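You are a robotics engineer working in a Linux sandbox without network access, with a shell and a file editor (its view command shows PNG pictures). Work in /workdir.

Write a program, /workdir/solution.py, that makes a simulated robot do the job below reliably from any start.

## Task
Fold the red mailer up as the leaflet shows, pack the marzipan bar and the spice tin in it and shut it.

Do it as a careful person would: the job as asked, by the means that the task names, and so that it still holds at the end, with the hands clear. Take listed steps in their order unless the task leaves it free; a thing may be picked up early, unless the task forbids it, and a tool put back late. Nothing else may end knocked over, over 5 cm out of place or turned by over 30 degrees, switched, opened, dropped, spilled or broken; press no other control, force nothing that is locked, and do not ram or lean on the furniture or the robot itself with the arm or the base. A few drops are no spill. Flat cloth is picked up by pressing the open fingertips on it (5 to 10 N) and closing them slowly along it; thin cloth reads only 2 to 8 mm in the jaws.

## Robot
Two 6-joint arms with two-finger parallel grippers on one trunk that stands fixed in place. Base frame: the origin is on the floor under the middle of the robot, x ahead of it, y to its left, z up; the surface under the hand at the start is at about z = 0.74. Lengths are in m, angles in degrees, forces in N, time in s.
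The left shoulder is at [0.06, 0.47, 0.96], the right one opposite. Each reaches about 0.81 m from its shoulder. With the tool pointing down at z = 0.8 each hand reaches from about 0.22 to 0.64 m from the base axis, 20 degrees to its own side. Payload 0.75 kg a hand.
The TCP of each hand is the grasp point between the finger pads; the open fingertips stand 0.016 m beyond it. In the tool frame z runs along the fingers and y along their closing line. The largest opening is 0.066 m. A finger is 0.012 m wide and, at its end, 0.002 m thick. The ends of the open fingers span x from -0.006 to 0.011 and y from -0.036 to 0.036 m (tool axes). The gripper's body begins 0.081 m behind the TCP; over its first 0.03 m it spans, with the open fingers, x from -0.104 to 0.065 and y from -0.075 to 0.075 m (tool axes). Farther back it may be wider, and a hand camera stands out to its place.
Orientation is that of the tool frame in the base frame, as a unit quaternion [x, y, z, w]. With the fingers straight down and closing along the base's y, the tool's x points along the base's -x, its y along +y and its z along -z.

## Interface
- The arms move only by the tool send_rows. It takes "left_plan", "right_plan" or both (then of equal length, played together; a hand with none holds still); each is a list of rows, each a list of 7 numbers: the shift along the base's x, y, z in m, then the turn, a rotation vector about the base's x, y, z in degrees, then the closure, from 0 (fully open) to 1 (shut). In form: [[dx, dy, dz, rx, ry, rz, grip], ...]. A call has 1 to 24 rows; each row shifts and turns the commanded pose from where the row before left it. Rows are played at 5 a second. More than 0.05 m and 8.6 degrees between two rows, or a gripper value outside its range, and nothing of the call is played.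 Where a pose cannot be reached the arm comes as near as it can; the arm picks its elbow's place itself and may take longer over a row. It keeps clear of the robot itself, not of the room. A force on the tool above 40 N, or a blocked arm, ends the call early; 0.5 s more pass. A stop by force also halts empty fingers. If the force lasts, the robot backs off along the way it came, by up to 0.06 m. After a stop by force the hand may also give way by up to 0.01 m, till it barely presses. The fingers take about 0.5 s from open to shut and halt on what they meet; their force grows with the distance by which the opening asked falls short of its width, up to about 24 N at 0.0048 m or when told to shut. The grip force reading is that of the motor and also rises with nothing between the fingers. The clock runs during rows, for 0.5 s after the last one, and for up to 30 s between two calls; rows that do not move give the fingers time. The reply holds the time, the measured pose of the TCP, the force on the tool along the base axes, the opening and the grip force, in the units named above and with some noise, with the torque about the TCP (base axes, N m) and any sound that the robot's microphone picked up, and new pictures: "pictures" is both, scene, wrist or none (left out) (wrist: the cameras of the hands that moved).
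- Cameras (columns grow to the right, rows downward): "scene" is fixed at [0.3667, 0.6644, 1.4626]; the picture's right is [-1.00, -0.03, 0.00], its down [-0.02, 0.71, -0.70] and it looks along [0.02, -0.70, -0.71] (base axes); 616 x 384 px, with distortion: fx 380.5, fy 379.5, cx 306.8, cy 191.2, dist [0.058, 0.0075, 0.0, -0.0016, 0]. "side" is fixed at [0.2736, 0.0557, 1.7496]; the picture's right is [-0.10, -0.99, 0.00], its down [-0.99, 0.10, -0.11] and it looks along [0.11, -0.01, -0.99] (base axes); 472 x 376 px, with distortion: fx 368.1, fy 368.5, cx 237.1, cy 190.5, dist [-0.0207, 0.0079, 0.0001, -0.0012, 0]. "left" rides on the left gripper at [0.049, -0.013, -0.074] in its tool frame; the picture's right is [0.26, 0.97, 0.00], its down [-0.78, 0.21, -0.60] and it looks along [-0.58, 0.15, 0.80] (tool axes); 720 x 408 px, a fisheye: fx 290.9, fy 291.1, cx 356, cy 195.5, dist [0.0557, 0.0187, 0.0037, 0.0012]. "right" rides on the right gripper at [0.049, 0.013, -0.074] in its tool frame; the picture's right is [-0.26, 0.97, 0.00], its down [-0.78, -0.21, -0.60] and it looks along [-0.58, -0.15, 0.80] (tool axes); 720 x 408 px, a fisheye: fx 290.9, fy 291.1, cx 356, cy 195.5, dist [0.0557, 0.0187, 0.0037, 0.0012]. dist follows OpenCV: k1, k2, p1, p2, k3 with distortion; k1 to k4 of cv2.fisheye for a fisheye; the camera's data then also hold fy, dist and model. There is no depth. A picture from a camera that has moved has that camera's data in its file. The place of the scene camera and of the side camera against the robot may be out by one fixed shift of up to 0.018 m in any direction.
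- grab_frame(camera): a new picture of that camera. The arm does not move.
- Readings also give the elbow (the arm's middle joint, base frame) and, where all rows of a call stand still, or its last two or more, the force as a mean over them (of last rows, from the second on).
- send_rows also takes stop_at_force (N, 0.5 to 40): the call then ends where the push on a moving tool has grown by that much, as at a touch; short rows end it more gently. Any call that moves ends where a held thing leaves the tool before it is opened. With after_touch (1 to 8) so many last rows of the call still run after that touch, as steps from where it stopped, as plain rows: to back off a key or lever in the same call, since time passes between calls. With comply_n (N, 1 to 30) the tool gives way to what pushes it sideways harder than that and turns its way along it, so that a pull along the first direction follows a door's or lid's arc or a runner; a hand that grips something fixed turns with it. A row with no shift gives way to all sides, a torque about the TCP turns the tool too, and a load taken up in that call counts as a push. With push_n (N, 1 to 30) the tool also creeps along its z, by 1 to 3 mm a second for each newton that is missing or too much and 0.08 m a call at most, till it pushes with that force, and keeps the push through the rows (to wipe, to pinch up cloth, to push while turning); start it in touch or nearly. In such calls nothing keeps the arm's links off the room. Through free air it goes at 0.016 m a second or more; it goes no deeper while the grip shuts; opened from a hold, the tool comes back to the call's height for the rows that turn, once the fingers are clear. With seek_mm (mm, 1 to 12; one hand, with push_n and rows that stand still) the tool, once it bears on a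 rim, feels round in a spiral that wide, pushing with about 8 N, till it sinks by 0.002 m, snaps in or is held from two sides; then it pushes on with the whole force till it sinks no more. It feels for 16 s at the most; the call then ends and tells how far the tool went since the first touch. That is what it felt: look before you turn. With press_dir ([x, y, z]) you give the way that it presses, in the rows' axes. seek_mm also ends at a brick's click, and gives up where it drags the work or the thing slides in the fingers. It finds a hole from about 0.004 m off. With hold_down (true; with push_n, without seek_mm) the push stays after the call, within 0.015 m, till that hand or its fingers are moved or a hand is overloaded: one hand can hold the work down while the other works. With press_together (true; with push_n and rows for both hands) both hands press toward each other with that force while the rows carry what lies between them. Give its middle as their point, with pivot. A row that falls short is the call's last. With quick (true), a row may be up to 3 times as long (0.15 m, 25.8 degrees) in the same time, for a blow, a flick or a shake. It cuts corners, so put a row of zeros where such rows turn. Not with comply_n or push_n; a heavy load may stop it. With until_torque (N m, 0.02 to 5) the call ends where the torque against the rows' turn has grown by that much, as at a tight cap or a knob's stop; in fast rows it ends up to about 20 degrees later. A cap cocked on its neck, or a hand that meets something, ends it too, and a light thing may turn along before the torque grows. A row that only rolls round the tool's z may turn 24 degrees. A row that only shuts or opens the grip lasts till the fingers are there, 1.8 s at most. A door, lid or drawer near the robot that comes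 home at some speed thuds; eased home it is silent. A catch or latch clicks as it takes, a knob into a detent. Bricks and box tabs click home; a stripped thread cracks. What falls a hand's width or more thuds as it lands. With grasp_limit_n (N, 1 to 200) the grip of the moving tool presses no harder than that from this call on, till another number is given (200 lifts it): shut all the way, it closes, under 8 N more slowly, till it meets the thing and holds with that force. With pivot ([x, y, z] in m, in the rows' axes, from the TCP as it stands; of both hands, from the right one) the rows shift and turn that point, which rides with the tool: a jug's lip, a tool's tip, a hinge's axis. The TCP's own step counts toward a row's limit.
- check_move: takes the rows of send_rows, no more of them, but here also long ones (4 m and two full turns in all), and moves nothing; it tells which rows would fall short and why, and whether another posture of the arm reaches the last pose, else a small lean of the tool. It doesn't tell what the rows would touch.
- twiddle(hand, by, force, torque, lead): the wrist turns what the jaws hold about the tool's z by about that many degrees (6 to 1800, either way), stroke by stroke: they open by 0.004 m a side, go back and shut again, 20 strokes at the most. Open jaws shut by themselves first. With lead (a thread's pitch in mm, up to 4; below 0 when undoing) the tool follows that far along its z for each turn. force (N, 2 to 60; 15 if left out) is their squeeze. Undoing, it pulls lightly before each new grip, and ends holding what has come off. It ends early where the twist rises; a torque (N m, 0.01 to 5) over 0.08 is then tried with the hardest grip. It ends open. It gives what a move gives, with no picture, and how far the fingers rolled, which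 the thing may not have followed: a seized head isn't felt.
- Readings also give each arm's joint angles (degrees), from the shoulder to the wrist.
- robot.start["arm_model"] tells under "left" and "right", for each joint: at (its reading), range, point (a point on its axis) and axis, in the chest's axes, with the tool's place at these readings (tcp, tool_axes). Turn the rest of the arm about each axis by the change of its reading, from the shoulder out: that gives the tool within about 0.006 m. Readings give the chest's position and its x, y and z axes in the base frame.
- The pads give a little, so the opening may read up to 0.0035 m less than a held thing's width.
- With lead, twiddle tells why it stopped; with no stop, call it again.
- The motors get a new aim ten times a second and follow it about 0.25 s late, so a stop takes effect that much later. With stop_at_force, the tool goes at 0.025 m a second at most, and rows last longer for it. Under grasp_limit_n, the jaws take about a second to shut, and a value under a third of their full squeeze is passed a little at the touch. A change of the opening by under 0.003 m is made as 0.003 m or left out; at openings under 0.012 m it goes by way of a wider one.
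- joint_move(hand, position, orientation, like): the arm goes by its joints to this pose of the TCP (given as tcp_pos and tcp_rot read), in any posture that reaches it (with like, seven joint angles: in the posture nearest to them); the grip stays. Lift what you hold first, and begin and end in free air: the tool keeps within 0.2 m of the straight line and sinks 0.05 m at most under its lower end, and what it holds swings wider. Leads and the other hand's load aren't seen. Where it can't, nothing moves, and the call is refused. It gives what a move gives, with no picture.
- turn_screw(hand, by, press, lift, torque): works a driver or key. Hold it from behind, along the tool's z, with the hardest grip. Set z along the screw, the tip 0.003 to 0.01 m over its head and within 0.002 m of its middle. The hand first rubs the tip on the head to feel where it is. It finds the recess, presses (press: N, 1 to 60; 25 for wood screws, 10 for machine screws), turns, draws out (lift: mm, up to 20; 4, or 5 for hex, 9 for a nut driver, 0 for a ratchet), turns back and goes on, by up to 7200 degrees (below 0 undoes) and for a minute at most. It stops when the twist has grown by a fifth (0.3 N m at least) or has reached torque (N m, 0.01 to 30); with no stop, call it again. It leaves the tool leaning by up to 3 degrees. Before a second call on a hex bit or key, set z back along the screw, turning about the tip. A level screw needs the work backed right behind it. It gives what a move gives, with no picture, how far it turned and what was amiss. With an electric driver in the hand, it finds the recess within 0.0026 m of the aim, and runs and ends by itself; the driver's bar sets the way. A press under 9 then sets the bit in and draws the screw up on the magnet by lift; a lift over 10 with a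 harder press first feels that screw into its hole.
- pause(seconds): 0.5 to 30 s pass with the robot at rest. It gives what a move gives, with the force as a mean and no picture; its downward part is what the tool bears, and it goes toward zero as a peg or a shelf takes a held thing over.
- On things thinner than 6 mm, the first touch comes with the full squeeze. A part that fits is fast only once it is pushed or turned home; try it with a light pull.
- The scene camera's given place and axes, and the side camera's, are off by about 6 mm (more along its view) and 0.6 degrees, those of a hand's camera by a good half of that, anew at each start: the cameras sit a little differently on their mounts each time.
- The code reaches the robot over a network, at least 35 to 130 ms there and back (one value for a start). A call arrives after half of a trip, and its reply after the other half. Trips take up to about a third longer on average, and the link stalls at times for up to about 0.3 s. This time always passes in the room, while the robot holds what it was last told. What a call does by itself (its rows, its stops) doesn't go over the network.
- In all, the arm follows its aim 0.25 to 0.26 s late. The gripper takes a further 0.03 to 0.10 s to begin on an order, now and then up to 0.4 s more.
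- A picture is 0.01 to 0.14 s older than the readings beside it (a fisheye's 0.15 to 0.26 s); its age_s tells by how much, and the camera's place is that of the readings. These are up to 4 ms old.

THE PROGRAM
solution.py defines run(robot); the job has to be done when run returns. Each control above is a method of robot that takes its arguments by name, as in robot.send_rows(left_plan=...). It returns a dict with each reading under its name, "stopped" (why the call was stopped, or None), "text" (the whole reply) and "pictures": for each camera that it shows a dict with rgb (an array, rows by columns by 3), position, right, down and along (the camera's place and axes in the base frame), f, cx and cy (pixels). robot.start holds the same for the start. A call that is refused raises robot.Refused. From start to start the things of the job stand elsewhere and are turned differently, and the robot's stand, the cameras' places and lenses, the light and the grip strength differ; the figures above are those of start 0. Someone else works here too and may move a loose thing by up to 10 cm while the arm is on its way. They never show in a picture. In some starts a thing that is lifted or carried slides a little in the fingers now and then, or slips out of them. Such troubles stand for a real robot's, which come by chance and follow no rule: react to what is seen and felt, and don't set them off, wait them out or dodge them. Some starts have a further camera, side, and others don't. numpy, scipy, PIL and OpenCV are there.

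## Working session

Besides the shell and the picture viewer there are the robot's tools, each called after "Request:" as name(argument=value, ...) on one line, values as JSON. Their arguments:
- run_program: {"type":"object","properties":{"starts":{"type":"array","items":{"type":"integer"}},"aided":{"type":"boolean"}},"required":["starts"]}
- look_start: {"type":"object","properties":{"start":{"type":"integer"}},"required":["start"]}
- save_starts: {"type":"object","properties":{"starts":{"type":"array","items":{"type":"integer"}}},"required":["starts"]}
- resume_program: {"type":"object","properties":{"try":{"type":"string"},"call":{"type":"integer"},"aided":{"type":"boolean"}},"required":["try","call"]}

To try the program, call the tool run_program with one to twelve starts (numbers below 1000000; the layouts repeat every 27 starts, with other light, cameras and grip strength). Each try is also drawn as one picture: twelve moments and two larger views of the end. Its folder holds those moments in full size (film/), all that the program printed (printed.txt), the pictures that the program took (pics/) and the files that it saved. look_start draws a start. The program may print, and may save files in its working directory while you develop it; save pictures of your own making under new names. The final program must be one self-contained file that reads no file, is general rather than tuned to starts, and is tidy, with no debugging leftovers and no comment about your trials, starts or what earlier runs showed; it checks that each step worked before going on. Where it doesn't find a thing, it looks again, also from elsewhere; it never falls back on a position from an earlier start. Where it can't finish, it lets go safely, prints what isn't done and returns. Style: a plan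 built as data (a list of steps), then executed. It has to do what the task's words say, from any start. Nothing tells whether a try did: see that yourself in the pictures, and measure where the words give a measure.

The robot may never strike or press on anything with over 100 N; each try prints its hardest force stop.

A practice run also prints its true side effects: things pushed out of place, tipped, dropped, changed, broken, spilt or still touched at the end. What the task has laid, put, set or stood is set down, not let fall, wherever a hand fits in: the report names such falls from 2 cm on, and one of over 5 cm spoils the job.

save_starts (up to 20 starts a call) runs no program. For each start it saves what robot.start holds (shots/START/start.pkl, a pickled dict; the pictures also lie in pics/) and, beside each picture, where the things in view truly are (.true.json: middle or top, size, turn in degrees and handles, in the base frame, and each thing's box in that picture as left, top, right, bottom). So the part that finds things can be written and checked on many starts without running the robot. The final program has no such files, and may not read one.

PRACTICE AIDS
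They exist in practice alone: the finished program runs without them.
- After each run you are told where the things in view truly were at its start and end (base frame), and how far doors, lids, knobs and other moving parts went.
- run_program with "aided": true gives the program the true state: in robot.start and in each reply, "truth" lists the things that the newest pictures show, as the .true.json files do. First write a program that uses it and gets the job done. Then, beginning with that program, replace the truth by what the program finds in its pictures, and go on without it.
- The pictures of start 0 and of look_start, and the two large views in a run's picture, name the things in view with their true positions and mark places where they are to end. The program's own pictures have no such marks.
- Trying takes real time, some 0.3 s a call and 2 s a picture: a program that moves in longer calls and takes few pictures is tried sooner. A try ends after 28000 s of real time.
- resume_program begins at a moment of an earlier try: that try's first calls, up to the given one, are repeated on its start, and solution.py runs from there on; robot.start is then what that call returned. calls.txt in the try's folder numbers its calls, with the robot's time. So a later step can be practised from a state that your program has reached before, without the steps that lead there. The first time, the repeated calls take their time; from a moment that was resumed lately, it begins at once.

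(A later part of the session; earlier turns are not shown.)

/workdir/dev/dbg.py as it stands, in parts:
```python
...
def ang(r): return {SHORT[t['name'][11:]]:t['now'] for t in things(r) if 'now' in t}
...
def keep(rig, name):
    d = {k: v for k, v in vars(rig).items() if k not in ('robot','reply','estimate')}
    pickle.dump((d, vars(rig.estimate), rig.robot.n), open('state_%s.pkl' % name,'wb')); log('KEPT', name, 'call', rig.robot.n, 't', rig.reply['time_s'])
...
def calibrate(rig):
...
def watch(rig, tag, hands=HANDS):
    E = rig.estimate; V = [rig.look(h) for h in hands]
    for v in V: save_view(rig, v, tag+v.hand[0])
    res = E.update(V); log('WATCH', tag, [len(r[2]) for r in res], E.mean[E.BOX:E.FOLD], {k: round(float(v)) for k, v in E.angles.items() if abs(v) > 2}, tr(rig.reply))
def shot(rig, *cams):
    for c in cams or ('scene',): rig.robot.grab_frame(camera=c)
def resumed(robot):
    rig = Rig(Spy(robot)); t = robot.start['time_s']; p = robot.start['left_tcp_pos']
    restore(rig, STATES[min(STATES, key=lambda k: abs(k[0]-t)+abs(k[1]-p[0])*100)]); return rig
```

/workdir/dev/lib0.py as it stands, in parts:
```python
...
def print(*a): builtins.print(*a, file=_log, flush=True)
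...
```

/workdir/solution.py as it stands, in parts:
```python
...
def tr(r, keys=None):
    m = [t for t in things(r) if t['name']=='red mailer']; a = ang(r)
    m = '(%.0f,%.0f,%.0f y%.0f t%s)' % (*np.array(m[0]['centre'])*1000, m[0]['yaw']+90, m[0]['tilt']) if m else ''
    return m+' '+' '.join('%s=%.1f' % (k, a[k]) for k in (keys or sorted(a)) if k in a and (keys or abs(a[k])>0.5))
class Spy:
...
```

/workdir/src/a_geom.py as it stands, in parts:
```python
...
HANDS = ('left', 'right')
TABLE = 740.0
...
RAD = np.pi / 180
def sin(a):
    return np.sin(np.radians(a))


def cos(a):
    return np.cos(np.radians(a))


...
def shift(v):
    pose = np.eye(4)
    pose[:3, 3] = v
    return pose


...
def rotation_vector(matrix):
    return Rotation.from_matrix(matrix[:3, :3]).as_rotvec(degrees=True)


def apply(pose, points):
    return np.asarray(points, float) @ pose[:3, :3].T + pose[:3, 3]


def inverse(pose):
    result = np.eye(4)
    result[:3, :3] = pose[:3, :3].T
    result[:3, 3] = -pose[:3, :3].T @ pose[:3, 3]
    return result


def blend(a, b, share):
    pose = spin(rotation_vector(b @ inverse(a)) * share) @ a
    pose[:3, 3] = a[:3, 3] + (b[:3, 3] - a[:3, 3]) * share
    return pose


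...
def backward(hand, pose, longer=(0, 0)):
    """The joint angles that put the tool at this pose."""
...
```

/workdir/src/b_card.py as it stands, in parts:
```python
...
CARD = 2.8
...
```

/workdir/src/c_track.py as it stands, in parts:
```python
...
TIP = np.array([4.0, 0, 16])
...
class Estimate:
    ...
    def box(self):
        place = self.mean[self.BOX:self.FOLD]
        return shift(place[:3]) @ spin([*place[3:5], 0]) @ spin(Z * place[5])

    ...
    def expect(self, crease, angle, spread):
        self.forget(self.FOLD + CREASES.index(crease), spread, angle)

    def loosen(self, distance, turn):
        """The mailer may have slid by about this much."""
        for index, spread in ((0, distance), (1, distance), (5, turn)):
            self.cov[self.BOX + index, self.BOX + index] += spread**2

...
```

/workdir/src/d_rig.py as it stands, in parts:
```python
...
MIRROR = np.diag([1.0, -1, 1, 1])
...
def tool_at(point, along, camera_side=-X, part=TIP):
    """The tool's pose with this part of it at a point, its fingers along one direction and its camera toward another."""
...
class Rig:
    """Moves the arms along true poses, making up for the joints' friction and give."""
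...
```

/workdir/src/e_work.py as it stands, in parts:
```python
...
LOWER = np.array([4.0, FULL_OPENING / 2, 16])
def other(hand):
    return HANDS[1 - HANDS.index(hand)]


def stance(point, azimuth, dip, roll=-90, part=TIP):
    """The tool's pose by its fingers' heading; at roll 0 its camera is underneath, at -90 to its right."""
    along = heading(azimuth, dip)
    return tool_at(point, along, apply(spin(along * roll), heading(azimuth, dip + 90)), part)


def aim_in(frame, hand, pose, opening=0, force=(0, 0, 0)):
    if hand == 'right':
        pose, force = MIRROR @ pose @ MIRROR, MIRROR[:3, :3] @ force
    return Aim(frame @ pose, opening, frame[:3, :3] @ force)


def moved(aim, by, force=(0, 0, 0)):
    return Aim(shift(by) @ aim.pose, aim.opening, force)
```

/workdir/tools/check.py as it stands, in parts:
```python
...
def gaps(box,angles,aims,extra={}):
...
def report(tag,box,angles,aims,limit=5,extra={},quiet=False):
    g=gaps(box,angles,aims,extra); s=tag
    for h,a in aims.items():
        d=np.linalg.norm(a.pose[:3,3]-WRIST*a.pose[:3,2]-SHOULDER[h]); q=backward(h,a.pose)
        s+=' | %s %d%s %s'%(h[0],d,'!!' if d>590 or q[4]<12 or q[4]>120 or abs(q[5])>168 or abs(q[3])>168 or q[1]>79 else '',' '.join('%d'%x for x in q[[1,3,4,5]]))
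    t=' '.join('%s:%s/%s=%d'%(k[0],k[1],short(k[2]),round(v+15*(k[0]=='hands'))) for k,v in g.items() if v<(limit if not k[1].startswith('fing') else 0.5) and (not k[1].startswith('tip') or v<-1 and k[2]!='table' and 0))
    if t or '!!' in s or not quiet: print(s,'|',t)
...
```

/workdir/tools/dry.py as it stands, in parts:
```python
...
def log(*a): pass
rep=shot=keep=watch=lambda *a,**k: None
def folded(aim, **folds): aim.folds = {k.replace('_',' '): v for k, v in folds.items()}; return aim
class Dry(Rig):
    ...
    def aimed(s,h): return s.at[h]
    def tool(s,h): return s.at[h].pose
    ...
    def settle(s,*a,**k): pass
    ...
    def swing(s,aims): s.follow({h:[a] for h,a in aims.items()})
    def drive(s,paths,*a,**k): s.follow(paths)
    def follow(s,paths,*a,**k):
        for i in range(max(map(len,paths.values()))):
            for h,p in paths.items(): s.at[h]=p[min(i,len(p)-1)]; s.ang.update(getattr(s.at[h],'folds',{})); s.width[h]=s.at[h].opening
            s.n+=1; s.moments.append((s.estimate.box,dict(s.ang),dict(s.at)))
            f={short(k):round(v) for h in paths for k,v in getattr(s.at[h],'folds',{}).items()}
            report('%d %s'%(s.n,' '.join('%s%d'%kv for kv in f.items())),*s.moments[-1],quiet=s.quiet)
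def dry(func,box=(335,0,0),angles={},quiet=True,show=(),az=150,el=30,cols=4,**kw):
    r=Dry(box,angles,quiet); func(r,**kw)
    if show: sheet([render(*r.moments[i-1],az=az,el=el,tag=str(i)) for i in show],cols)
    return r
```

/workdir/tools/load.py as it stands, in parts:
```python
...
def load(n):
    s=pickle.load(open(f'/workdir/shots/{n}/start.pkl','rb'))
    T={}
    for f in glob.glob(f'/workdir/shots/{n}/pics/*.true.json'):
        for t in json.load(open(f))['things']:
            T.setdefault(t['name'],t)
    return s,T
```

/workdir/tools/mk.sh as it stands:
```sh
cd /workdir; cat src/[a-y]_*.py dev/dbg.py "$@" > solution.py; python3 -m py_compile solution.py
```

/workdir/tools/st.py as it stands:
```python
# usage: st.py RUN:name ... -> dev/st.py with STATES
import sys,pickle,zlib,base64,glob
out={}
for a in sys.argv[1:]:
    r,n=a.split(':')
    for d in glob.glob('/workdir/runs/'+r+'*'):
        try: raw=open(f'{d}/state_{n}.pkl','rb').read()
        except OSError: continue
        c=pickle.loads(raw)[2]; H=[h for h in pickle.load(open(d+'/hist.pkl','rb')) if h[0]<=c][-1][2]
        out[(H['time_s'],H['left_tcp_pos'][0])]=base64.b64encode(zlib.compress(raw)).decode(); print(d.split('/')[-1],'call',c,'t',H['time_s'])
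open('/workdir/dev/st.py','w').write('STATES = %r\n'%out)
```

```bash
cd /workdir && cat > /tmp/s.py <<'E'
exec(open('/workdir/tools/dry.py').read())
B=shift([335,0,740])
for p,az,dip,roll in [((-15,30),-90,45,90),((-15,30),-70,45,90),((-15,30),-70,45,0),((-15,30),-50,45,0),((-15,30),-50,45,45),((-15,30),-70,45,45),((-15,30),-70,45,-90),((-15,30),-50,45,-90),((-15,55),-90,45,90)]:
  for b in (100,120):
    report(str((p,az,dip,roll,b)),B,{'back':b},{'right':aim_in(B,'right',stance([*p,2.8],az,dip,roll))})
E
python3 /tmp/s.py
```

```text
((-15, 30), -90, 45, 90, 100) | r 390 50 102 28 133 | r:eye/back=-1 r:eye/lid=1 r:eye/Rbaea=-1 r:eye/Rwi=-1
((-15, 30), -90, 45, 90, 120) | r 390 50 102 28 133 | r:base-/lid=-1 r:base-/Rwi=1 r:rail/lid=-1 r:rail/tuck=0 r:rail/Rwi=-1 r:eye/back=3 r:eye/lid=1 r:eye/Rbaea=-1 r:eye/Rwi=-1 r:wrist/Rwi=-1
((-15, 30), -70, 45, 90, 100) | r 366 48 149 20 108 | r:d405/platform=-18
((-15, 30), -70, 45, 90, 120) | r 366 48 149 20 108 | r:rail/lid=-1 r:rail/tuck=0 r:rail/Rwi=-1 r:eye/Rwi=-1 r:d405/platform=-18 r:wrist/Rwi=-1
((-15, 30), -70, 45, 0, 100) | r 370 47 147 19 -159 | r:rail/Rwi=-1
((-15, 30), -70, 45, 0, 120) | r 370 47 147 19 -159 | r:rail/lid=-1 r:rail/Rwi=-1 r:d405/lid=-1 r:d405/tuck=-1 r:d405/Rwi=-1 r:wrist/Rwi=-1
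((-15, 30), -50, 45, 0, 100) | r 369 47 -150 19 161 | r:rail/platform=-12 r:wrist/platform=3
((-15, 30), -50, 45, 0, 120) | r 369 47 -150 19 161 | r:rail/platform=-12 r:rail/Rwi=-1 r:d405/lid=-1 r:d405/tuck=-1 r:d405/Rwi=4 r:wrist/platform=3
((-15, 30), -50, 45, 45, 100) | r 369 48 -149 19 116 | r:rail/platform=-16
((-15, 30), -50, 45, 45, 120) | r 369 48 -149 19 116 | r:rail/platform=-16 r:rail/lid=-1 r:rail/tuck=3 r:rail/Rwi=-1
((-15, 30), -70, 45, 45, 100) | r 368 48 148 19 154 | r:rail/platform=5 r:rail/lid=5 r:rail/Rwi=1
((-15, 30), -70, 45, 45, 120) | r 368 48 148 19 154 | r:rail/platform=5 r:rail/lid=-1 r:rail/Rwi=-1 r:wrist/Rwi=0
((-15, 30), -70, 45, -90, 100) | r 369 48 146 20 -69 | r:d405/Rwi=-1
((-15, 30), -70, 45, -90, 120) | r 369 48 146 20 -69 | r:rail/lid=-1 r:rail/tuck=0 r:rail/Rwi=-1 r:d405/Rwi=-1 r:wrist/Rwi=-1
((-15, 30), -50, 45, -90, 100) | r 366 48 -152 20 -106 | r:rail/platform=1 r:wrist/platform=4
((-15, 30), -50, 45, -90, 120) | r 366 48 -152 20 -106 | r:rail/platform=1 r:rail/lid=-1 r:rail/tuck=0 r:rail/Rwi=-1 r:d405/Rwi=-1 r:wrist/platform=4
((-15, 55), -90, 45, 90, 100) | r 372 48 104 30 128 | r:eye/Rbaea=-1
((-15, 55), -90, 45, 90, 120) | r 372 48 104 30 128 | r:base-/lid=4 r:base-/Rwi=-1 r:rail/lid=-1 r:rail/Rwi=-1 r:eye/Rbaea=-1 r:eye/Rwi=2 r:wrist/Rwi=-1
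```

```bash
cd /workdir && cat > dev/steps.py <<'E'
KEYS = ['B','lid','Lw','Lbe','F']
def press_down(rig, holds, force):
    rig.follow({h: [moved(a, 5*Z), a, moved(a, 0*Z, -force*Z)] for h, a in holds.items()}, pace=8)
def let_go(rig, hands, rise=40):
    rig.follow({h: [moved(rig.aimed(h), 0*Z), moved(rig.aimed(h), rise*Z)] for h in hands}, pace=10)
def watch_pose(rig):
    rig.swing({h: aim_in(rig.estimate.box, h, stance([-20,170,110], -90, 70, 180), 66) for h in HANDS})
def drag(rig, goal, frame, spot):
    E = rig.estimate; B = E.box
    down = {h: aim_in(frame, h, spot) for h in HANDS}
    rig.swing({h: moved(a, 40*Z) for h, a in down.items()})
    press_down(rig, down, 5)
    tips = {h: apply(inverse(B)@down[h].pose, TIP) for h in HANDS}
    rig.drive({h: [moved(down[h], apply(blend(B, goal, s), tips[h])-apply(B, tips[h]), -5*Z) for s in (0.25,0.5,0.75,1,1,1,1)] for h in HANDS}, 5, pace=7, rows=4)
    for h in HANDS: rep(rig, h, 'drag', ['B'])
    E.mean[E.BOX:E.BOX+2] = goal[:2,3]; E.mean[E.BOX+5] = rotation_vector(goal)[2]; E.loosen(5, 2)
    let_go(rig, HANDS)
def lift_edge(rig, hand, hinge, width, hold, key, dip=55, push=9, under=35):
    """hinge: frame whose y points from the crease to the edge"""
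    B = rig.estimate.box
    at = lambda y, z, f=(0,0,0), d=dip: aim_in(B, hand, hinge@stance([0,y,z], -90, d, part=LOWER), 66, hinge[:3,:3]@f)
    def tip():
        pose = inverse(B)@rig.tool(hand)
        return apply(inverse(hinge)@(pose if hand == 'left' else MIRROR@pose@MIRROR), LOWER)
    rig.swing({other(hand): moved(hold, 45*Z), hand: at(width+8, 50)})
    rig.follow({other(hand): [moved(hold, 5*Z)], hand: [at(width+3, 7)]}, pace=10); rig.settle([hand])
    rig.follow({other(hand): [hold, moved(hold, 0*Z, -18*Z)], hand: [at(width+2, 1.0), at(width+2, 1.0, (0,0,-3))]}, pace=3)
    z0 = tip()[2]; log('down', tip())
    rig.follow({hand: [at(width, z0, (0,-push,-1))]*2, other(hand): [moved(hold, 0*Z, -18*Z - 0.5*at(0,0,(0,-push,0)).force)]}, pace=1)
    r = tip()[1]; log('push', tip(), tr(rig.reply, [key]))
    arc = lambda a, r, f, d=dip: at(r*cos(a), z0+r*sin(a), (0,-f*cos(a),-f*sin(a)), d)
    rig.follow({hand: [arc(a, r, push) for a in range(0,43,6)]}, pace=6)
    t = tip()-z0*Z; log('arc', tip(), 'r %.1f a %.1f' % (np.hypot(t[1],t[2])-r, np.arctan2(t[2],t[1])/RAD), tr(rig.reply, [key]))
    rig.follow({hand: [arc(30,r,3), arc(30,r+12,0), at(width+10, z0+9, d=under), at(width+4, z0+3, d=under)], other(hand): [moved(hold, 0*Z, -18*Z)]}, pace=5); rig.settle([hand])
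    log('off', tip(), tr(rig.reply, [key]))
    return z0
def behind(b, r, y, phi, gam):
    u=np.array([cos(b),0,sin(b)]); n=np.array([sin(b),0,-cos(b)]); s=cos(gam)*(cos(phi)*Y+sin(phi)*n)+sin(gam)*u
    return tool_at(np.array([56.5,y,1.4])+r*u+1.4*n,-s,-u,LOWER)
def back1(rig):
    E = rig.estimate; B = E.box; L = lambda *a: aim_in(B, 'left', *a); R = lambda *a: aim_in(B, 'right', *a)
    hold = R(stance([175,10,CARD], -60, 60))
    z0 = lift_edge(rig, 'left', shift([186,87,0]), 52.2, hold, 'Lw')
    hold2 = R(stance([-10,30,CARD], -72, 48))
    rig.follow({'right': [moved(hold, 0*Z), moved(hold, 25*Z), moved(hold2, 25*Z)]}, pace=15); press_down(rig, {'right': hold2}, 18)
    K = [(3,125,112,-35,0),(8,110,84,-32,0),(20,88,80,-25,5),(45,80,80,-10,12),(70,78,80,3,18),(90,76,80,12,20)]
    P = [folded(L(behind(*k), 66), back=k[0], left_wing=max(12,-k[3])) for k in K]
    rig.drive({'left': [folded(L(stance([186,128,z0+2.5], -90, 35, part=LOWER), 66), left_wing=15)]}, 4, pace=3); rep(rig,'left','under',KEYS,LOWER)
    for k, a in zip(K, P):
        rig.drive({'left': [a]}, 10, holder='right'); rep(rig,'left',str(k[0]),KEYS,LOWER)
    rep(rig,'right','hold',KEYS); shot(rig)
    rig.drive({'left': [P[-2], P[-3]]}, 10, pace=8, holder='right')
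    rig.follow({'left': [folded(L(behind(36,80,80,-10,12), 66), back=45), L(behind(36,80,160,-10,12), 66), L(behind(60,120,200,-10,30), 66)]}, pace=10); rep(rig,'left','rest',KEYS,LOWER)
    let_go(rig, ['right'])
    E.expect('back', 43, 6); E.expect('lid', 1, 3); E.expect('left wing', 12, 5); E.expect('left back ear', 0, 3); E.loosen(2,1)
def back2(rig, top=146):
    E = rig.estimate; B = E.box; L = lambda *a: aim_in(B, 'left', *a); R = lambda *a: aim_in(B, 'right', *a)
    hold = R(stance([-25,0,CARD], -30, 43)); away = R(stance([-110,115,15], -45, 45))
    rig.swing({'right': moved(hold, 40*Z), 'left': L(behind(50,100,200,-5,20), 66)})
    press_down(rig, {'right': hold}, 18)
    rig.follow({'left': [L(behind(36,75,160,-8,14), 66), L(behind(36,72,80,-8,14), 66)]}, pace=10)
    K = [(50,72,80,-6,14),(70,70,80,3,18),(90,70,80,18,22),(105,70,80,32,22),(122,70,80,46,22),(134,70,80,56,20),(top,70,80,65,15)]
    P = [folded(L(behind(*k), 66), back=k[0]) for k in K]
    for k, a in zip(K[:5], P):
        rig.drive({'left': [a]}, 16, holder='right'); rep(rig,'left',str(k[0]),KEYS,LOWER)
    keep(rig, 'b122'); shot(rig)
    rig.follow({'right': [moved(hold, 0*Z), moved(hold, 8*Z)]}, pace=3); rep(rig,'left','free',KEYS,LOWER)
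    rig.follow({'right': [away]}, pace=15)
    for k, a in zip(K[5:], P[5:]):
        rig.drive({'left': [a]}, 20); rep(rig,'left',str(k[0]),KEYS,LOWER)
    shot(rig)
    rig.drive({'left': P[5:3:-1]}, 20); rep(rig,'left','122',KEYS,LOWER)
    rig.follow({'right': [moved(hold, 8*Z)]}, pace=15); press_down(rig, {'right': hold}, 18)
    rig.drive({'left': P[3:0:-1]}, 16, pace=8, holder='right')
    rig.follow({'left': [folded(L(behind(68,70,80,3,18), 66), back=82), L(behind(68,90,170,3,18), 66)]}, pace=10); rep(rig,'left','rest',KEYS,LOWER)
    let_go(rig, ['right']); E.expect('back', 82, 6); E.loosen(3,2)
def first(rig):
    E = rig.estimate
    drag(rig, shift([335,0,TABLE]), shift(E.box[:3,3]), stance([40,85,CARD], -70, 55)); watch_pose(rig); watch(rig, 'A'); keep(rig, 'A')
    back1(rig); watch_pose(rig); watch(rig, 'half'); keep(rig, 'half')
    drag(rig, shift([450,0,TABLE]), E.box, stance([-15,130,CARD], -90, 55)); watch_pose(rig); watch(rig, 'B'); keep(rig, 'B')
    back2(rig); watch_pose(rig); watch(rig, 'back'); keep(rig, 'back')
E
cat > dev/x4.py <<'E'
def run(robot):
    rig = Rig(Spy(robot)); calibrate(rig); first(rig)
E
cat > /tmp/s.py <<'E'
exec(open('/workdir/tools/dry.py').read()); exec(open('/workdir/dev/steps.py').read()); tr=lambda *a:''; Dry.reply=None
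dry(first,(318,-26,-7))
E
python3 /tmp/s.py
```

```text
41 back8 Lwi32 | l 482 60 -86 46 43 | r 380 48 130 16 -56 | l:fing+/Lwi=-1
42 back20 Lwi25 | l 452 57 -97 50 66 | r 380 48 130 16 -56 | l:fing+/Lwi=-1
43 back45 Lwi12 | l 427 56 -102 63 99 | r 380 48 130 16 -56 | l:fing+/lid=0 l:fing+/Lwi=-1 l:base+/Lwi=5
45 back90 Lwi12 | l 395 50 -93 64 147 | r 380 48 130 16 -56 | r:d405/Rwi=-1
47 back45 Lwi12 | l 427 56 -102 63 99 | r 380 48 130 16 -56 | l:fing+/lid=0 l:fing+/Lwi=-1 l:base+/Lwi=5
60  | l 413 49 -62 33 21 | r 413 49 62 33 -21 | l:fing+/Lbaea=-1 l:fing-/Lbaea=-1 r:fing+/Rbaea=-1 r:fing-/Rbaea=-1
61  | l 438 52 -57 36 17 | r 438 52 57 36 -17 | l:fing-/Lbaea=-1 r:fing+/Rbaea=-1
62  | l 438 52 -57 36 17 | r 438 52 57 36 -17 | l:fing-/Lbaea=-1 r:fing+/Rbaea=-1
63  | l 438 52 -57 36 17 | r 438 52 57 36 -17 | l:fing-/Lbaea=-1 r:fing+/Rbaea=-1
64  | l 438 52 -57 36 17 | r 438 52 57 36 -17 | l:fing-/Lbaea=-1 r:fing+/Rbaea=-1
74 back50 | l 529 70 -88 68 85 | r 456 58 -99 21 -149 | l:fing+/lid=0 l:fing+/Lwi=0
78 back122 | l 520 62 -51 70 148 | r 456 58 -99 21 -149 | r:rail/lid=3
79  | l 520 62 -51 70 148 | r 456 58 -99 21 -149 | r:rail/lid=3
80  | l 520 62 -51 70 148 | r 455 57 -97 21 -151 | r:rail/lid=-1 r:rail/tuck=3
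86  | l 520 62 -51 70 148 | r 455 57 -97 21 -151 | r:rail/lid=-1 r:rail/tuck=3
87  | l 520 62 -51 70 148 | r 455 57 -97 21 -150 | r:rail/lid=0 r:rail/tuck=4
88  | l 520 62 -51 70 148 | r 456 58 -99 21 -149 | r:rail/lid=3
89  | l 520 62 -51 70 148 | r 456 58 -99 21 -149 | r:rail/lid=3
```

```bash
cd /workdir && cat > /tmp/s2.py <<'E'
exec(open('/workdir/tools/dry.py').read())
import itertools
B=shift([455,0,740]); best=[]
for (x,y),az,dip,roll in itertools.product([(-30,0),(-30,-25)],[-70,-30,-15,0],[42,50],[-135,-112,-90,-68,-45,0,45,90,135,180]):
    a=aim_in(B,'right',stance([x,y,2.8],az,dip,roll)); q=backward('right',a.pose)
    if q[4]<15 or q[4]>120 or abs(q[5])>165 or abs(q[3])>165: continue
    top=0
    for b in (110,116,120,124,128,132,136,140):
        g=gaps(B,{'back':b},{'right':a})
        if min(v for k,v in g.items() if not k[1].startswith(('tip','fing')) or k[2] not in('floor','table'))<6: break
        top=b
    best.append((top,x,y,az,dip,roll,q[3:].round().tolist()))
for b in sorted(best)[::-1][:10]: print(b)
E
python3 /tmp/s2.py
```

```text
(128, -30, 0, 0, 50, 180, [-52.0, 47.0, -81.0])
(128, -30, 0, 0, 42, 90, [-64.0, 49.0, 20.0])
(128, -30, 0, 0, 42, -90, [-65.0, 49.0, -158.0])
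(128, -30, -25, 0, 50, 180, [-49.0, 51.0, -85.0])
(128, -30, -25, 0, 42, 90, [-60.0, 53.0, 15.0])
(128, -30, -25, 0, 42, -90, [-61.0, 51.0, -163.0])
(124, -30, 0, -15, 50, 180, [-60.0, 33.0, -85.0])
(124, -30, 0, -15, 42, 90, [-78.0, 35.0, 23.0])
(124, -30, 0, -15, 42, -90, [-80.0, 34.0, -155.0])
(124, -30, 0, -30, 42, -112, [-103.0, 22.0, -123.0])
```

```bash
cd /workdir && sed -i 's/hold2 = R(stance(\[-10,30,CARD\], -72, 48))/hold2 = R(stance([-15,45,CARD], -74, 44))/; s/hold = R(stance(\[-25,0,CARD\], -30, 43)); away = R(stance(\[-110,115,15\], -45, 45))/hold = R(stance([-30,10,CARD], -5, 43, 90)); away = R(stance([-75,130,15], -15, 45, 90))/; s/shift(\[450,0,TABLE\])/shift([460,0,TABLE])/' dev/steps.py && python3 /tmp/s.py | grep -v 'fing+/L[wb]\|fing+/Rb'
```

```text
45 back90 Lwi12 | l 395 50 -93 64 147 | r 359 47 138 24 -67 | r:d405/Rwi=4
61  | l 446 53 -55 37 15 | r 446 53 55 37 -15 | l:rail/Lwi=5
62  | l 446 53 -55 37 15 | r 446 53 55 37 -15 | l:rail/Lwi=5
63  | l 446 53 -55 37 15 | r 446 53 55 37 -15 | l:rail/Lwi=5
64  | l 446 53 -55 37 15 | r 446 53 55 37 -15 | l:rail/Lwi=5
```

```bash
cd /workdir && sh tools/mk.sh dev/steps.py dev/x4.py; cat > tools/lg.sh <<'E'
cd /workdir; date; n=$(ls runs | tail -1 | cut -c1-3); for d in runs/${n}_*; do echo == $d; grep -v '^miss' $d/log.txt | tail -${1:-200} | cut -c1-200; tail -5 $d/printed.txt | cut -c1-200; done
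E
```

```text
(no output)
```

Request:
run_program(starts=[5,24], aided=true)

```text
start 5: the program ran to its end; ended at 170 s after 107 calls; force stops 0; side effects: none; picture: runs/015_start5/film.png
truly, at the start (base frame, m): red mailer middle [0.318, -0.026, 0.741], turned -97.0 degrees; marzipan bar middle [0.429, 0.366, 0.749], turned -18.0 degrees; red mailer inside top [0.322, -0.026, 0.743], turned -97.0 degrees; spice tin middle [0.493, -0.297, 0.749], turned 163.0 degrees; red mailer left wall top middle [0.337, 0.138, 0.741], turned to 0.0 degrees (shut 90.0, open 0.0); red mailer left outer wall middle [0.333, 0.103, 0.741], turned to -0.0 degrees (shut 90.0, open 0.0); red mailer left inner wall middle [0.341, 0.172, 0.741], turned to 0.0 degrees (shut 90.0, open 0.0); red mailer left front ear middle [0.246, 0.104, 0.741], turned to -0.0 degrees (shut 90.0, open 0.0); red mailer left back ear middle [0.418, 0.083, 0.741], turned to 0.0 degrees (shut 90.0, open 0.0); red mailer front wall middle [0.231, -0.015, 0.741], turned to 0.0 degrees (shut 90.0, open 0.0); red mailer back wall middle [0.405, -0.036, 0.741], turned to -0.0 degrees (shut 90.0, open 0.0); red mailer left lid wing middle [0.504, 0.063, 0.741], turned to 0.0 degrees (shut 90.0, open 0.0); red mailer right outer wall middle [0.302, -0.155, 0.741], turned to -0.0 degrees (shut 90.0, open 0.0); red mailer right wall top middle [0.298, -0.189, 0.741], turned to 0.0 degrees (shut 90.0, open 0.0); red mailer right inner wall middle [0.294, -0.223, 0.741], turned to 0.0 degrees (shut 90.0, open 0.0); red mailer right back ear middle [0.389, -0.155, 0.741], turned to 0.0 degrees (shut 90.0, open 0.0)
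truly, at the end (base frame, m): red mailer middle [0.363, -0.041, 0.742], turned -101.0 degrees; marzipan bar middle [0.429, 0.366, 0.749], turned -18.0 degrees; red mailer inside top [0.367, -0.042, 0.743], turned -101.0 degrees; spice tin middle [0.499, -0.319, 0.749], turned -176.0 degrees; red mailer right back ear middle [0.425, -0.175, 0.742], turned to 1.1 degrees (shut 90.0, open 0.0); red mailer left inner wall middle [0.4, 0.155, 0.742], turned to 0.5 degrees (shut 90.0, open 0.0); red mailer right lid wing middle [0.514, -0.182, 0.742], turned to 1.2 degrees (shut 90.0, open 0.0); red mailer left wall top middle [0.394, 0.121, 0.742], turned to -0.4 degrees (shut 90.0, open 0.0); red mailer right outer wall middle [0.338, -0.169, 0.742], turned to 0.2 degrees (shut 90.0, open 0.0); red mailer right wall top middle [0.332, -0.203, 0.742], turned to 0.5 degrees (shut 90.0, open 0.0); red mailer left outer wall middle [0.387, 0.087, 0.742], turned to 0.0 degrees (shut 90.0, open 0.0); red mailer back wall middle [0.449, -0.057, 0.742], turned to -0.3 degrees (shut 90.0, open 0.0); red mailer left back ear middle [0.47, 0.061, 0.742], turned to 1.0 degrees (shut 90.0, open 0.0); red mailer right inner wall middle [0.326, -0.237, 0.742], turned to 0.3 degrees (shut 90.0, open 0.0); red mailer lid middle [0.534, -0.074, 0.741], turned to 0.2 degrees (shut 90.0, open 0.0); red mailer left front ear middle [0.302, 0.093, 0.752], turned to -0.0 degrees (shut 90.0, open 0.0)
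truly, parts that move: red mailer left wall top turns from 90 (shut) to 0 (open) degrees: 0 at the start, -1.8 to 0.8 on the way, -0.4 at the end; red mailer left outer wall turns from 90 (shut) to 0 (open) degrees: -0 at the start, -1.6 to 0.7 on the way, 0 at the end; red mailer left inner wall turns from 90 (shut) to 0 (open) degrees: 0 at the start, 0 to 1.8 on the way, 0.5 at the end; red mailer left front ear turns from 90 (shut) to 0 (open) degrees: -0 at the start, -0 to -0 on the way, -0 at the end; red mailer left back ear turns from 90 (shut) to 0 (open) degrees: 0 at the start, 0 to 1.4 on the way, 1 at the end; red mailer front wall turns from 90 (shut) to 0 (open) degrees: 0 at the start, 0 to 21.2 on the way, 19.9 at the end; red mailer back wall turns from 90 (shut) to 0 (open) degrees: -0 at the start, -1.7 to 8.4 on the way, -0.3 at the end; red mailer left lid wing turns from 90 (shut) to 0 (open) degrees: 0 at the start, 0 to 1.3 on the way, 1.2 at the end

start 24: the program crashed; ended at 66 s after 42 calls; force stops 0; side effects: gift mailer is still touched; picture: runs/015_start24/film.png
truly, at the start (base frame, m): red mailer middle [0.298, -0.027, 0.741], turned -99.0 degrees; marzipan bar middle [0.441, 0.357, 0.749], turned 18.0 degrees; red mailer inside top [0.302, -0.028, 0.743], turned -99.0 degrees; spice tin middle [0.348, -0.334, 0.749], turned -141.0 degrees; red mailer right outer wall middle [0.278, -0.156, 0.741], turned to -0.0 degrees (shut 90.0, open 0.0); red mailer right wall top middle [0.273, -0.19, 0.741], turned to 0.0 degrees (shut 90.0, open 0.0); red mailer left front ear middle [0.231, 0.105, 0.741], turned to -0.0 degrees (shut 90.0, open 0.0); red mailer left wall top middle [0.324, 0.136, 0.741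], turned to 0.0 degrees (shut 90.0, open 0.0); red mailer right back ear middle [0.365, -0.159, 0.741], turned to 0.0 degrees (shut 90.0, open 0.0); red mailer left outer wall middle [0.318, 0.101, 0.741], turned to -0.0 degrees (shut 90.0, open 0.0); red mailer right inner wall middle [0.267, -0.224, 0.741], turned to 0.0 degrees (shut 90.0, open 0.0); red mailer left inner wall middle [0.329, 0.169, 0.741], turned to 0.0 degrees (shut 90.0, open 0.0); red mailer right front ear middle [0.194, -0.132, 0.741], turned to -0.0 degrees (shut 90.0, open 0.0); red mailer left back ear middle [0.403, 0.078, 0.741], turned to 0.0 degrees (shut 90.0, open 0.0); red mailer right lid wing middle [0.454, -0.163, 0.741], turned to 0.0 degrees (shut 90.0, open 0.0); red mailer back wall middle [0.385, -0.041, 0.741], turned to -0.0 degrees (shut 90.0, open 0.0)
truly, at the end (base frame, m): red mailer middle [0.335, -0.011, 0.742], turned -95.0 degrees; marzipan bar middle [0.441, 0.357, 0.749], turned 18.0 degrees; red mailer inside top [0.339, -0.011, 0.743], turned -95.0 degrees; spice tin middle [0.348, -0.334, 0.749], turned -141.0 degrees; red mailer left lid wing middle [0.519, 0.083, 0.742], turned to -0.1 degrees (shut 90.0, open 0.0); red mailer right outer wall middle [0.323, -0.141, 0.742], turned to 0.0 degrees (shut 90.0, open 0.0); red mailer right front ear middle [0.238, -0.123, 0.742], turned to 0.0 degrees (shut 90.0, open 0.0); red mailer front wall middle [0.248, -0.003, 0.742], turned to 0.1 degrees (shut 90.0, open 0.0); red mailer right wall top middle [0.32, -0.175, 0.742], turned to 0.0 degrees (shut 90.0, open 0.0); red mailer left back ear middle [0.432, 0.1, 0.742], turned to 0.1 degrees (shut 90.0, open 0.0); red mailer right back ear middle [0.41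, -0.139, 0.742], turned to 0.1 degrees (shut 90.0, open 0.0); red mailer back wall middle [0.423, -0.019, 0.741], turned to 0.1 degrees (shut 90.0, open 0.0); red mailer right inner wall middle [0.316, -0.209, 0.742], turned to 0.0 degrees (shut 90.0, open 0.0); red mailer lid middle [0.509, -0.027, 0.742], turned to 0.1 degrees (shut 90.0, open 0.0); red mailer tuck flap middle [0.591, -0.035, 0.742], turned to 0.1 degrees (shut 90.0, open 0.0); red mailer left outer wall middle [0.347, 0.118, 0.742], turned to 0.0 degrees (shut 90.0, open 0.0)
truly, parts that move: red mailer right outer wall turns from 90 (shut) to 0 (open) degrees: -0 at the start, -0 to -0 on the way, 0 at the end; red mailer right wall top turns from 90 (shut) to 0 (open) degrees: 0 at the start, 0 to 0 on the way, 0 at the end; red mailer left front ear turns from 90 (shut) to 0 (open) degrees: -0 at the start, -0 to -0 on the way, 0 at the end; red mailer left wall top turns from 90 (shut) to 0 (open) degrees: 0 at the start, 0 to 0 on the way, 0 at the end; red mailer right back ear turns from 90 (shut) to 0 (open) degrees: 0 at the start, 0 to 0.1 on the way, 0.1 at the end; red mailer left outer wall turns from 90 (shut) to 0 (open) degrees: -0 at the start, -0 to 0.3 on the way, 0 at the end; red mailer right inner wall turns from 90 (shut) to 0 (open) degrees: 0 at the start, 0 to 0 on the way, 0 at the end; red mailer left inner wall turns from 90 (shut) to 0 (open) degrees: 0 at the start, 0 to 0 on the way, 0 at the end
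Traceback (most recent call last):
  File "solution.py", line 794, in run
    rig = Rig(Spy(robot)); calibrate(rig); first(rig)
                                           ~~~~~^^^^^
  File "solution.py", line 790, in first
    back1(rig); watch_pose(rig); watch(rig, 'half'); keep(rig, 'half')
    ~~~~~^^^^^
  File "solution.py", line 760, in back1
    rig.drive({'left': [a]}, 10, holder='right'); rep(rig,'left',str(k[0]),KEYS,LOWER)
    ~~~~~~~~~^^^^^^^^^^^^^^^^^^^^^^^^^^^^^^^^^^^
  File "solution.py", line 582, in drive
    self.send(part)
    ~~~~~~~~~^^^^^^
  File "solution.py", line 547, in send
    raise Trouble(f"a move was stopped ({self.reply['stopped']})")
<run_path>.Trouble: a move was stopped (stopped in row 3 (left hand): the arm was blocked; the commanded pose is now the measured one)
```

```bash
sh /workdir/tools/lg.sh
```

```text
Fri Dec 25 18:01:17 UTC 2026
== runs/015_start24
[210, 227, 234, 209, 224, 197, 129, 153] [0.34, 0.21, 0.25, 0.2, 0.41, 0.21, 0.1, 0.16] [295.2 -22.7 740.0 -0.0 -0.0 -8.8] (298,-27,741 y-9 t0) 
KEPT cal call 12 t 14.4
drag l tip [47.3 119.1 4.6] miss [-1.1 -2.5 1.8] F [-2 -4 9] L [-2 5 0] (330,-12,741 y-2 t0) B=0.0
drag r tip [100.6 -39.8 3.2] miss [1.0 0.7 0.4] F [-5 -7 12] L [0 0 0] (330,-12,741 y-2 t0) B=0.0
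WATCH A [134, 139] [327.1 -5.3 740.0 -0.0 -0.0 -1.5] {} (330,-11,741 y-2 t0) 
KEPT A call 22 t 32.5
down [-0.3 53.3 2.1]
push [-1.6 48.3 2.3] (328,-12,742 y-2 t0) Lw=0.3
arc [-18.9 14.2 26.2] r -20.3 a 59.6 (328,-13,742 y-2 t0) Lw=0.0
off [1.0 56.3 5.4] (329,-12,742 y-2 t0) Lw=0.1
under l tip [189.4 137.7 4.1] miss [4.0 10.0 -0.3] F [-10 9 6] L [2 -4 -1] (332,-10,741 y-2 t0) B=0.0 lid=-0.0 Lw=-0.0 Lbe=0.1 F=0.1
3 l tip [196.3 131.1 5.0] miss [15.3 19.2 -1.5] F [14 6 -8] L [0 -10 -1] (335,-10,741 y-4 t0) B=0.0 lid=-0.0 Lw=0.5 Lbe=0.1 F=0.1
   TEXT stops so far: 1
   TEXT stopped in row 3 (left hand): the arm was blocked; the commanded pose is now the measured one
    self.send(part)
    ~~~~~~~~~^^^^^^
  File "solution.py", line 547, in send
    raise Trouble(f"a move was stopped ({self.reply['stopped']})")
<run_path>.Trouble: a move was stopped (stopped in row 3 (left hand): the arm was blocked; the commanded pose is now the measured one)
== runs/015_start5
[208, 234, 198, 227, 190, 173, 109, 149] [0.28, 0.2, 0.16, 0.17, 0.35, 0.23, 0.14, 0.18] [317.8 -27.9 740.0 -0.0 -0.0 -7.3] (318,-26,741 y-7 t0) 
KEPT cal call 12 t 14.6
drag l tip [31.0 123.2 3.2] miss [0.1 1.1 0.4] F [6 -7 -5] L [3 -3 0] (337,1,741 y-2 t0) B=0.0
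drag r tip [75.9 -42.2 3.8] miss [2.3 0.1 1.0] F [-5 -7 11] L [-1 1 0] (337,1,741 y-2 t0) B=0.0
WATCH A [124, 128] [336.4 0.3 740.0 -0.0 -0.0 -2.8] {} (336,0,742 y-2 t0) 
KEPT A call 21 t 31.1
down [1.1 54.3 0.5]
push [-2.9 47.3 0.9] (333,-3,742 y-2 t0) Lw=0.1
arc [-18.4 12.7 24.2] r -20.4 a 61.8 (333,-3,742 y-3 t0) Lw=0.5
off [0.1 56.8 3.1] (333,-3,742 y-3 t0) Lw=0.5
under l tip [188.2 134.2 2.7] miss [2.6 6.4 -0.1] F [-13 8 8] L [1 -2 -1] (334,-1,741 y-3 t0) B=0.0 lid=-0.0 Lw=-0.0 Lbe=0.1 F=0.1
3 l tip [170.4 94.1 7.5] miss [-11.5 -17.6 1.2] F [13 -7 -8] L [1 -1 0] (336,-2,741 y-4 t0) B=0.0 lid=-0.0 Lw=0.0 Lbe=0.2 F=0.1
8 l tip [166.0 83.9 16.1] miss [0.6 0.0 0.9] F [9 -4 -6] L [0 0 0] (335,-2,741 y-4 t0) B=0.0 lid=-0.0 Lw=0.0 Lbe=0.2 F=0.1
20 l tip [139.7 80.0 31.0] miss [0.2 0.1 0.9] F [12 -5 -9] L [-2 2 1] (336,-2,741 y-4 t0) B=0.0 lid=-0.0 Lw=0.0 Lbe=0.2 F=0.1
45 l tip [113.0 79.2 57.6] miss [-0.8 -0.5 0.9] F [9 -5 -9] L [-1 1 0] (336,-2,741 y-4 t0) B=0.0 lid=-0.0 Lw=0.0 Lbe=0.2 F=0.1
70 l tip [84.4 80.1 74.4] miss [0.1 0.5 0.7] F [8 -5 -10] L [-1 1 0] (336,-2,741 y-4 t0) B=0.0 Lw=0.0 Lbe=0.2 F=0.1
90 l tip [57.0 78.8 76.9] miss [-0.8 -0.7 0.2] F [9 -3 -9] L [0 1 -1] (336,-2,741 y-4 t0) B=0.0 Lbe=0.2 F=0.1
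hold r tip [-14.8 -47.1 1.5] miss [0.2 -2.1 -1.3] F [-4 -5 30] L [1 0 0] (336,-2,741 y-4 t0) B=0.0 Lbe=0.2 F=0.1
rest l tip [119.1 198.5 107.8] miss [1.6 -1.1 3.7] F [8 -3 -7] L [0 0 0] (335,-3,741 y-4 t0) B=0.0 Lw=0.0 Lbe=0.2 F=0.1
WATCH half [5, 3] [336.2 0.3 740.0 -0.0 -0.0 -2.9] {'back': 43, 'left wing': 12} (291,-34,804 y-17 t15) B=1.3 Li=0.6 Lt=0.8 Rfe=1.3 Ro=-1.2
KEPT half call 60 t 92.5
drag l tip [102.5 135.9 3.0] miss [0.3 0.9 0.2] F [6 -6 0] L [1 4 0] (385,-34,742 y-2 t0) B=0.0
drag r tip [112.9 -121.8 3.3] miss [-2.2 2.9 0.5] F [-9 -1 17] L [1 -5 0] (385,-34,742 y-2 t0) B=0.0
WATCH B [0, 0] [460.0 -0.0 740.0 -0.0 -0.0 0.0] {'back': 43, 'left wing': 12} (385,-34,742 y-2 t0) Lbe=1.2
KEPT B call 72 t 113.2
50 l tip [103.2 79.5 54.8] miss [-0.5 -0.1 -0.6] F [15 -6 -9] L [1 -1 1] (385,-33,741 y-2 t0) B=0.0 lid=0.0 Lw=1.3 Lbe=1.2 F=21.2
70 l tip [82.5 79.7 66.4] miss [0.9 0.1 0.2] F [15 -6 -9] L [-1 1 2] (385,-33,741 y-2 t0) B=0.0 lid=0.0 Lw=1.3 Lbe=1.2 F=21.2
90 l tip [56.2 80.0 69.6] miss [-1.6 0.4 -0.9] F [10 -4 -8] L [-1 1 2] (385,-33,741 y-2 t0) B=0.0 lid=0.0 Lw=1.2 Lbe=1.2 F=21.2
105 l tip [39.1 78.9 68.0] miss [-0.5 -0.7 -0.6] F [1 -1 -7] L [-2 2 2] (385,-33,741 y-2 t0) B=0.0 lid=0.0 Lw=1.2 Lbe=1.2 F=21.2
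122 l tip [21.1 80.2 61.2] miss [0.5 0.5 0.3] F [16 -7 -7] L [0 0 1] (385,-33,741 y-2 t0) B=0.0 lid=0.0 Lw=1.2 Lbe=1.2 F=21.1
KEPT b122 call 86 t 138.3
free l tip [21.1 80.5 61.1] miss [0.5 0.9 0.2] F [15 -6 -7] L [0 0 1] (385,-35,745 y-2 t1) B=0.5 lid=0.1 Lw=1.2 Lbe=1.2 F=21.1
134 l tip [8.9 79.7 51.4] miss [-0.1 -0.0 -0.7] F [16 -8 -8] L [0 0 1] (346,-162,755 y7 t3) B=0.2 lid=0.3 Lw=1.2 Lbe=1.2 F=20.6
146 l tip [-0.4 79.8 42.0] miss [0.3 -0.1 0.9] F [15 -8 -5] L [0 0 1] (346,-162,755 y7 t3) B=0.2 lid=0.3 Lw=1.2 Lbe=1.2 F=20.6
122 l tip [20.9 80.5 60.3] miss [0.7 1.1 -0.7] F [-11 4 3] L [-1 1 2] (346,-162,755 y7 t3) B=0.2 lid=0.3 Lw=1.2 Lbe=1.2 F=20.6
rest l tip [92.5 170.0 81.8] miss [1.3 0.3 -1.9] F [14 -3 -9] L [0 0 0] (385,-34,741 y-3 t0) B=0.3 lid=-0.4 Lw=1.2 Lbe=1.2 F=20.2
WATCH back [7, 0] [455.2 1.8 740.0 -0.0 -0.0 1.6] {'back': 82, 'left wing': 12} (363,-41,742 y-11 t0) Lbe=1.0 Rbe=1.1 Rw=1.2
KEPT back call 107 t 170.1
```

```bash
cd /workdir
cat > dev/x5.py <<'E'
def run(robot):
    rig = Rig(Spy(robot)); calibrate(rig); E = rig.estimate; B = E.box; width = 52.2; hinge = shift([186,87,0])
    for hand in HANDS:
        key = hand[0].upper()+'w'; hold = aim_in(B, other(hand), stance([175,40,CARD], -60, 60))
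        at = lambda y, z, d, f=(0,0,0): aim_in(B, hand, hinge@stance([0,y,z], -90, d, part=LOWER), 66, f)
        def tip():
            pose = inverse(B)@rig.tool(hand)
            return apply(inverse(hinge)@(pose if hand == 'left' else MIRROR@pose@MIRROR), LOWER)
        rig.swing({h: aim_in(B, h, stance([100,170,110], -90, 70), 66) for h in HANDS})
        rig.swing({other(hand): moved(hold, 45*Z), hand: at(width+8, 50, 35)})
        press_down(rig, {other(hand): hold}, 11)
        for d in (33, 55, 75):
            rig.follow({hand: [at(width+6, 12, d)]}, pace=10)
            for push, down in ((2,1),(4,1),(4,4),(7,4)):
                rig.follow({hand: [at(width+3, 5, d)]}, pace=10); rig.settle([hand])
                rig.follow({hand: [at(width+1.5, 1, d), at(width+1.5, 1, d, (0,0,-down-1))]}, pace=3); t0 = tip(); a0 = ang(rig.reply).get(key)
                rig.follow({hand: [at(width, t0[2], d, (0,-push,-down))]*2}, pace=1); t1 = tip()
                rig.follow({hand: [at(t1[1], t0[2], d, (0,-push,0)), at(t1[1]-1, t0[2]+12, d, (0,-push,-0.1*push))]}, pace=4); t2 = tip(); a = ang(rig.reply).get(key)
                log(hand[0], d, push, down, t0, t1, t2, 'a0', a0, 'edge %.1f finger %.1f' % (52.2*(sin(a)-sin(a0)), t2[2]-t1[2]), tr(rig.reply, ['B'])[:16])
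                if t2[1] > width-6: rig.follow({hand: [at(t1[1], t0[2]+1, d, (0,-push,0)), at(width+4, t0[2]+3, d)]}, pace=5)
                else: rig.follow({hand: [at(t2[1], 14, d), at(width+4, 12, d)]}, pace=8)
        let_go(rig, HANDS)
    keep(rig, 'lifts')
E
sh tools/mk.sh dev/steps.py dev/x5.py; python3 tools/st.py 015:cal
```

```text
015_start5 call 12 t 14.6
015_start24 call 12 t 14.4
```

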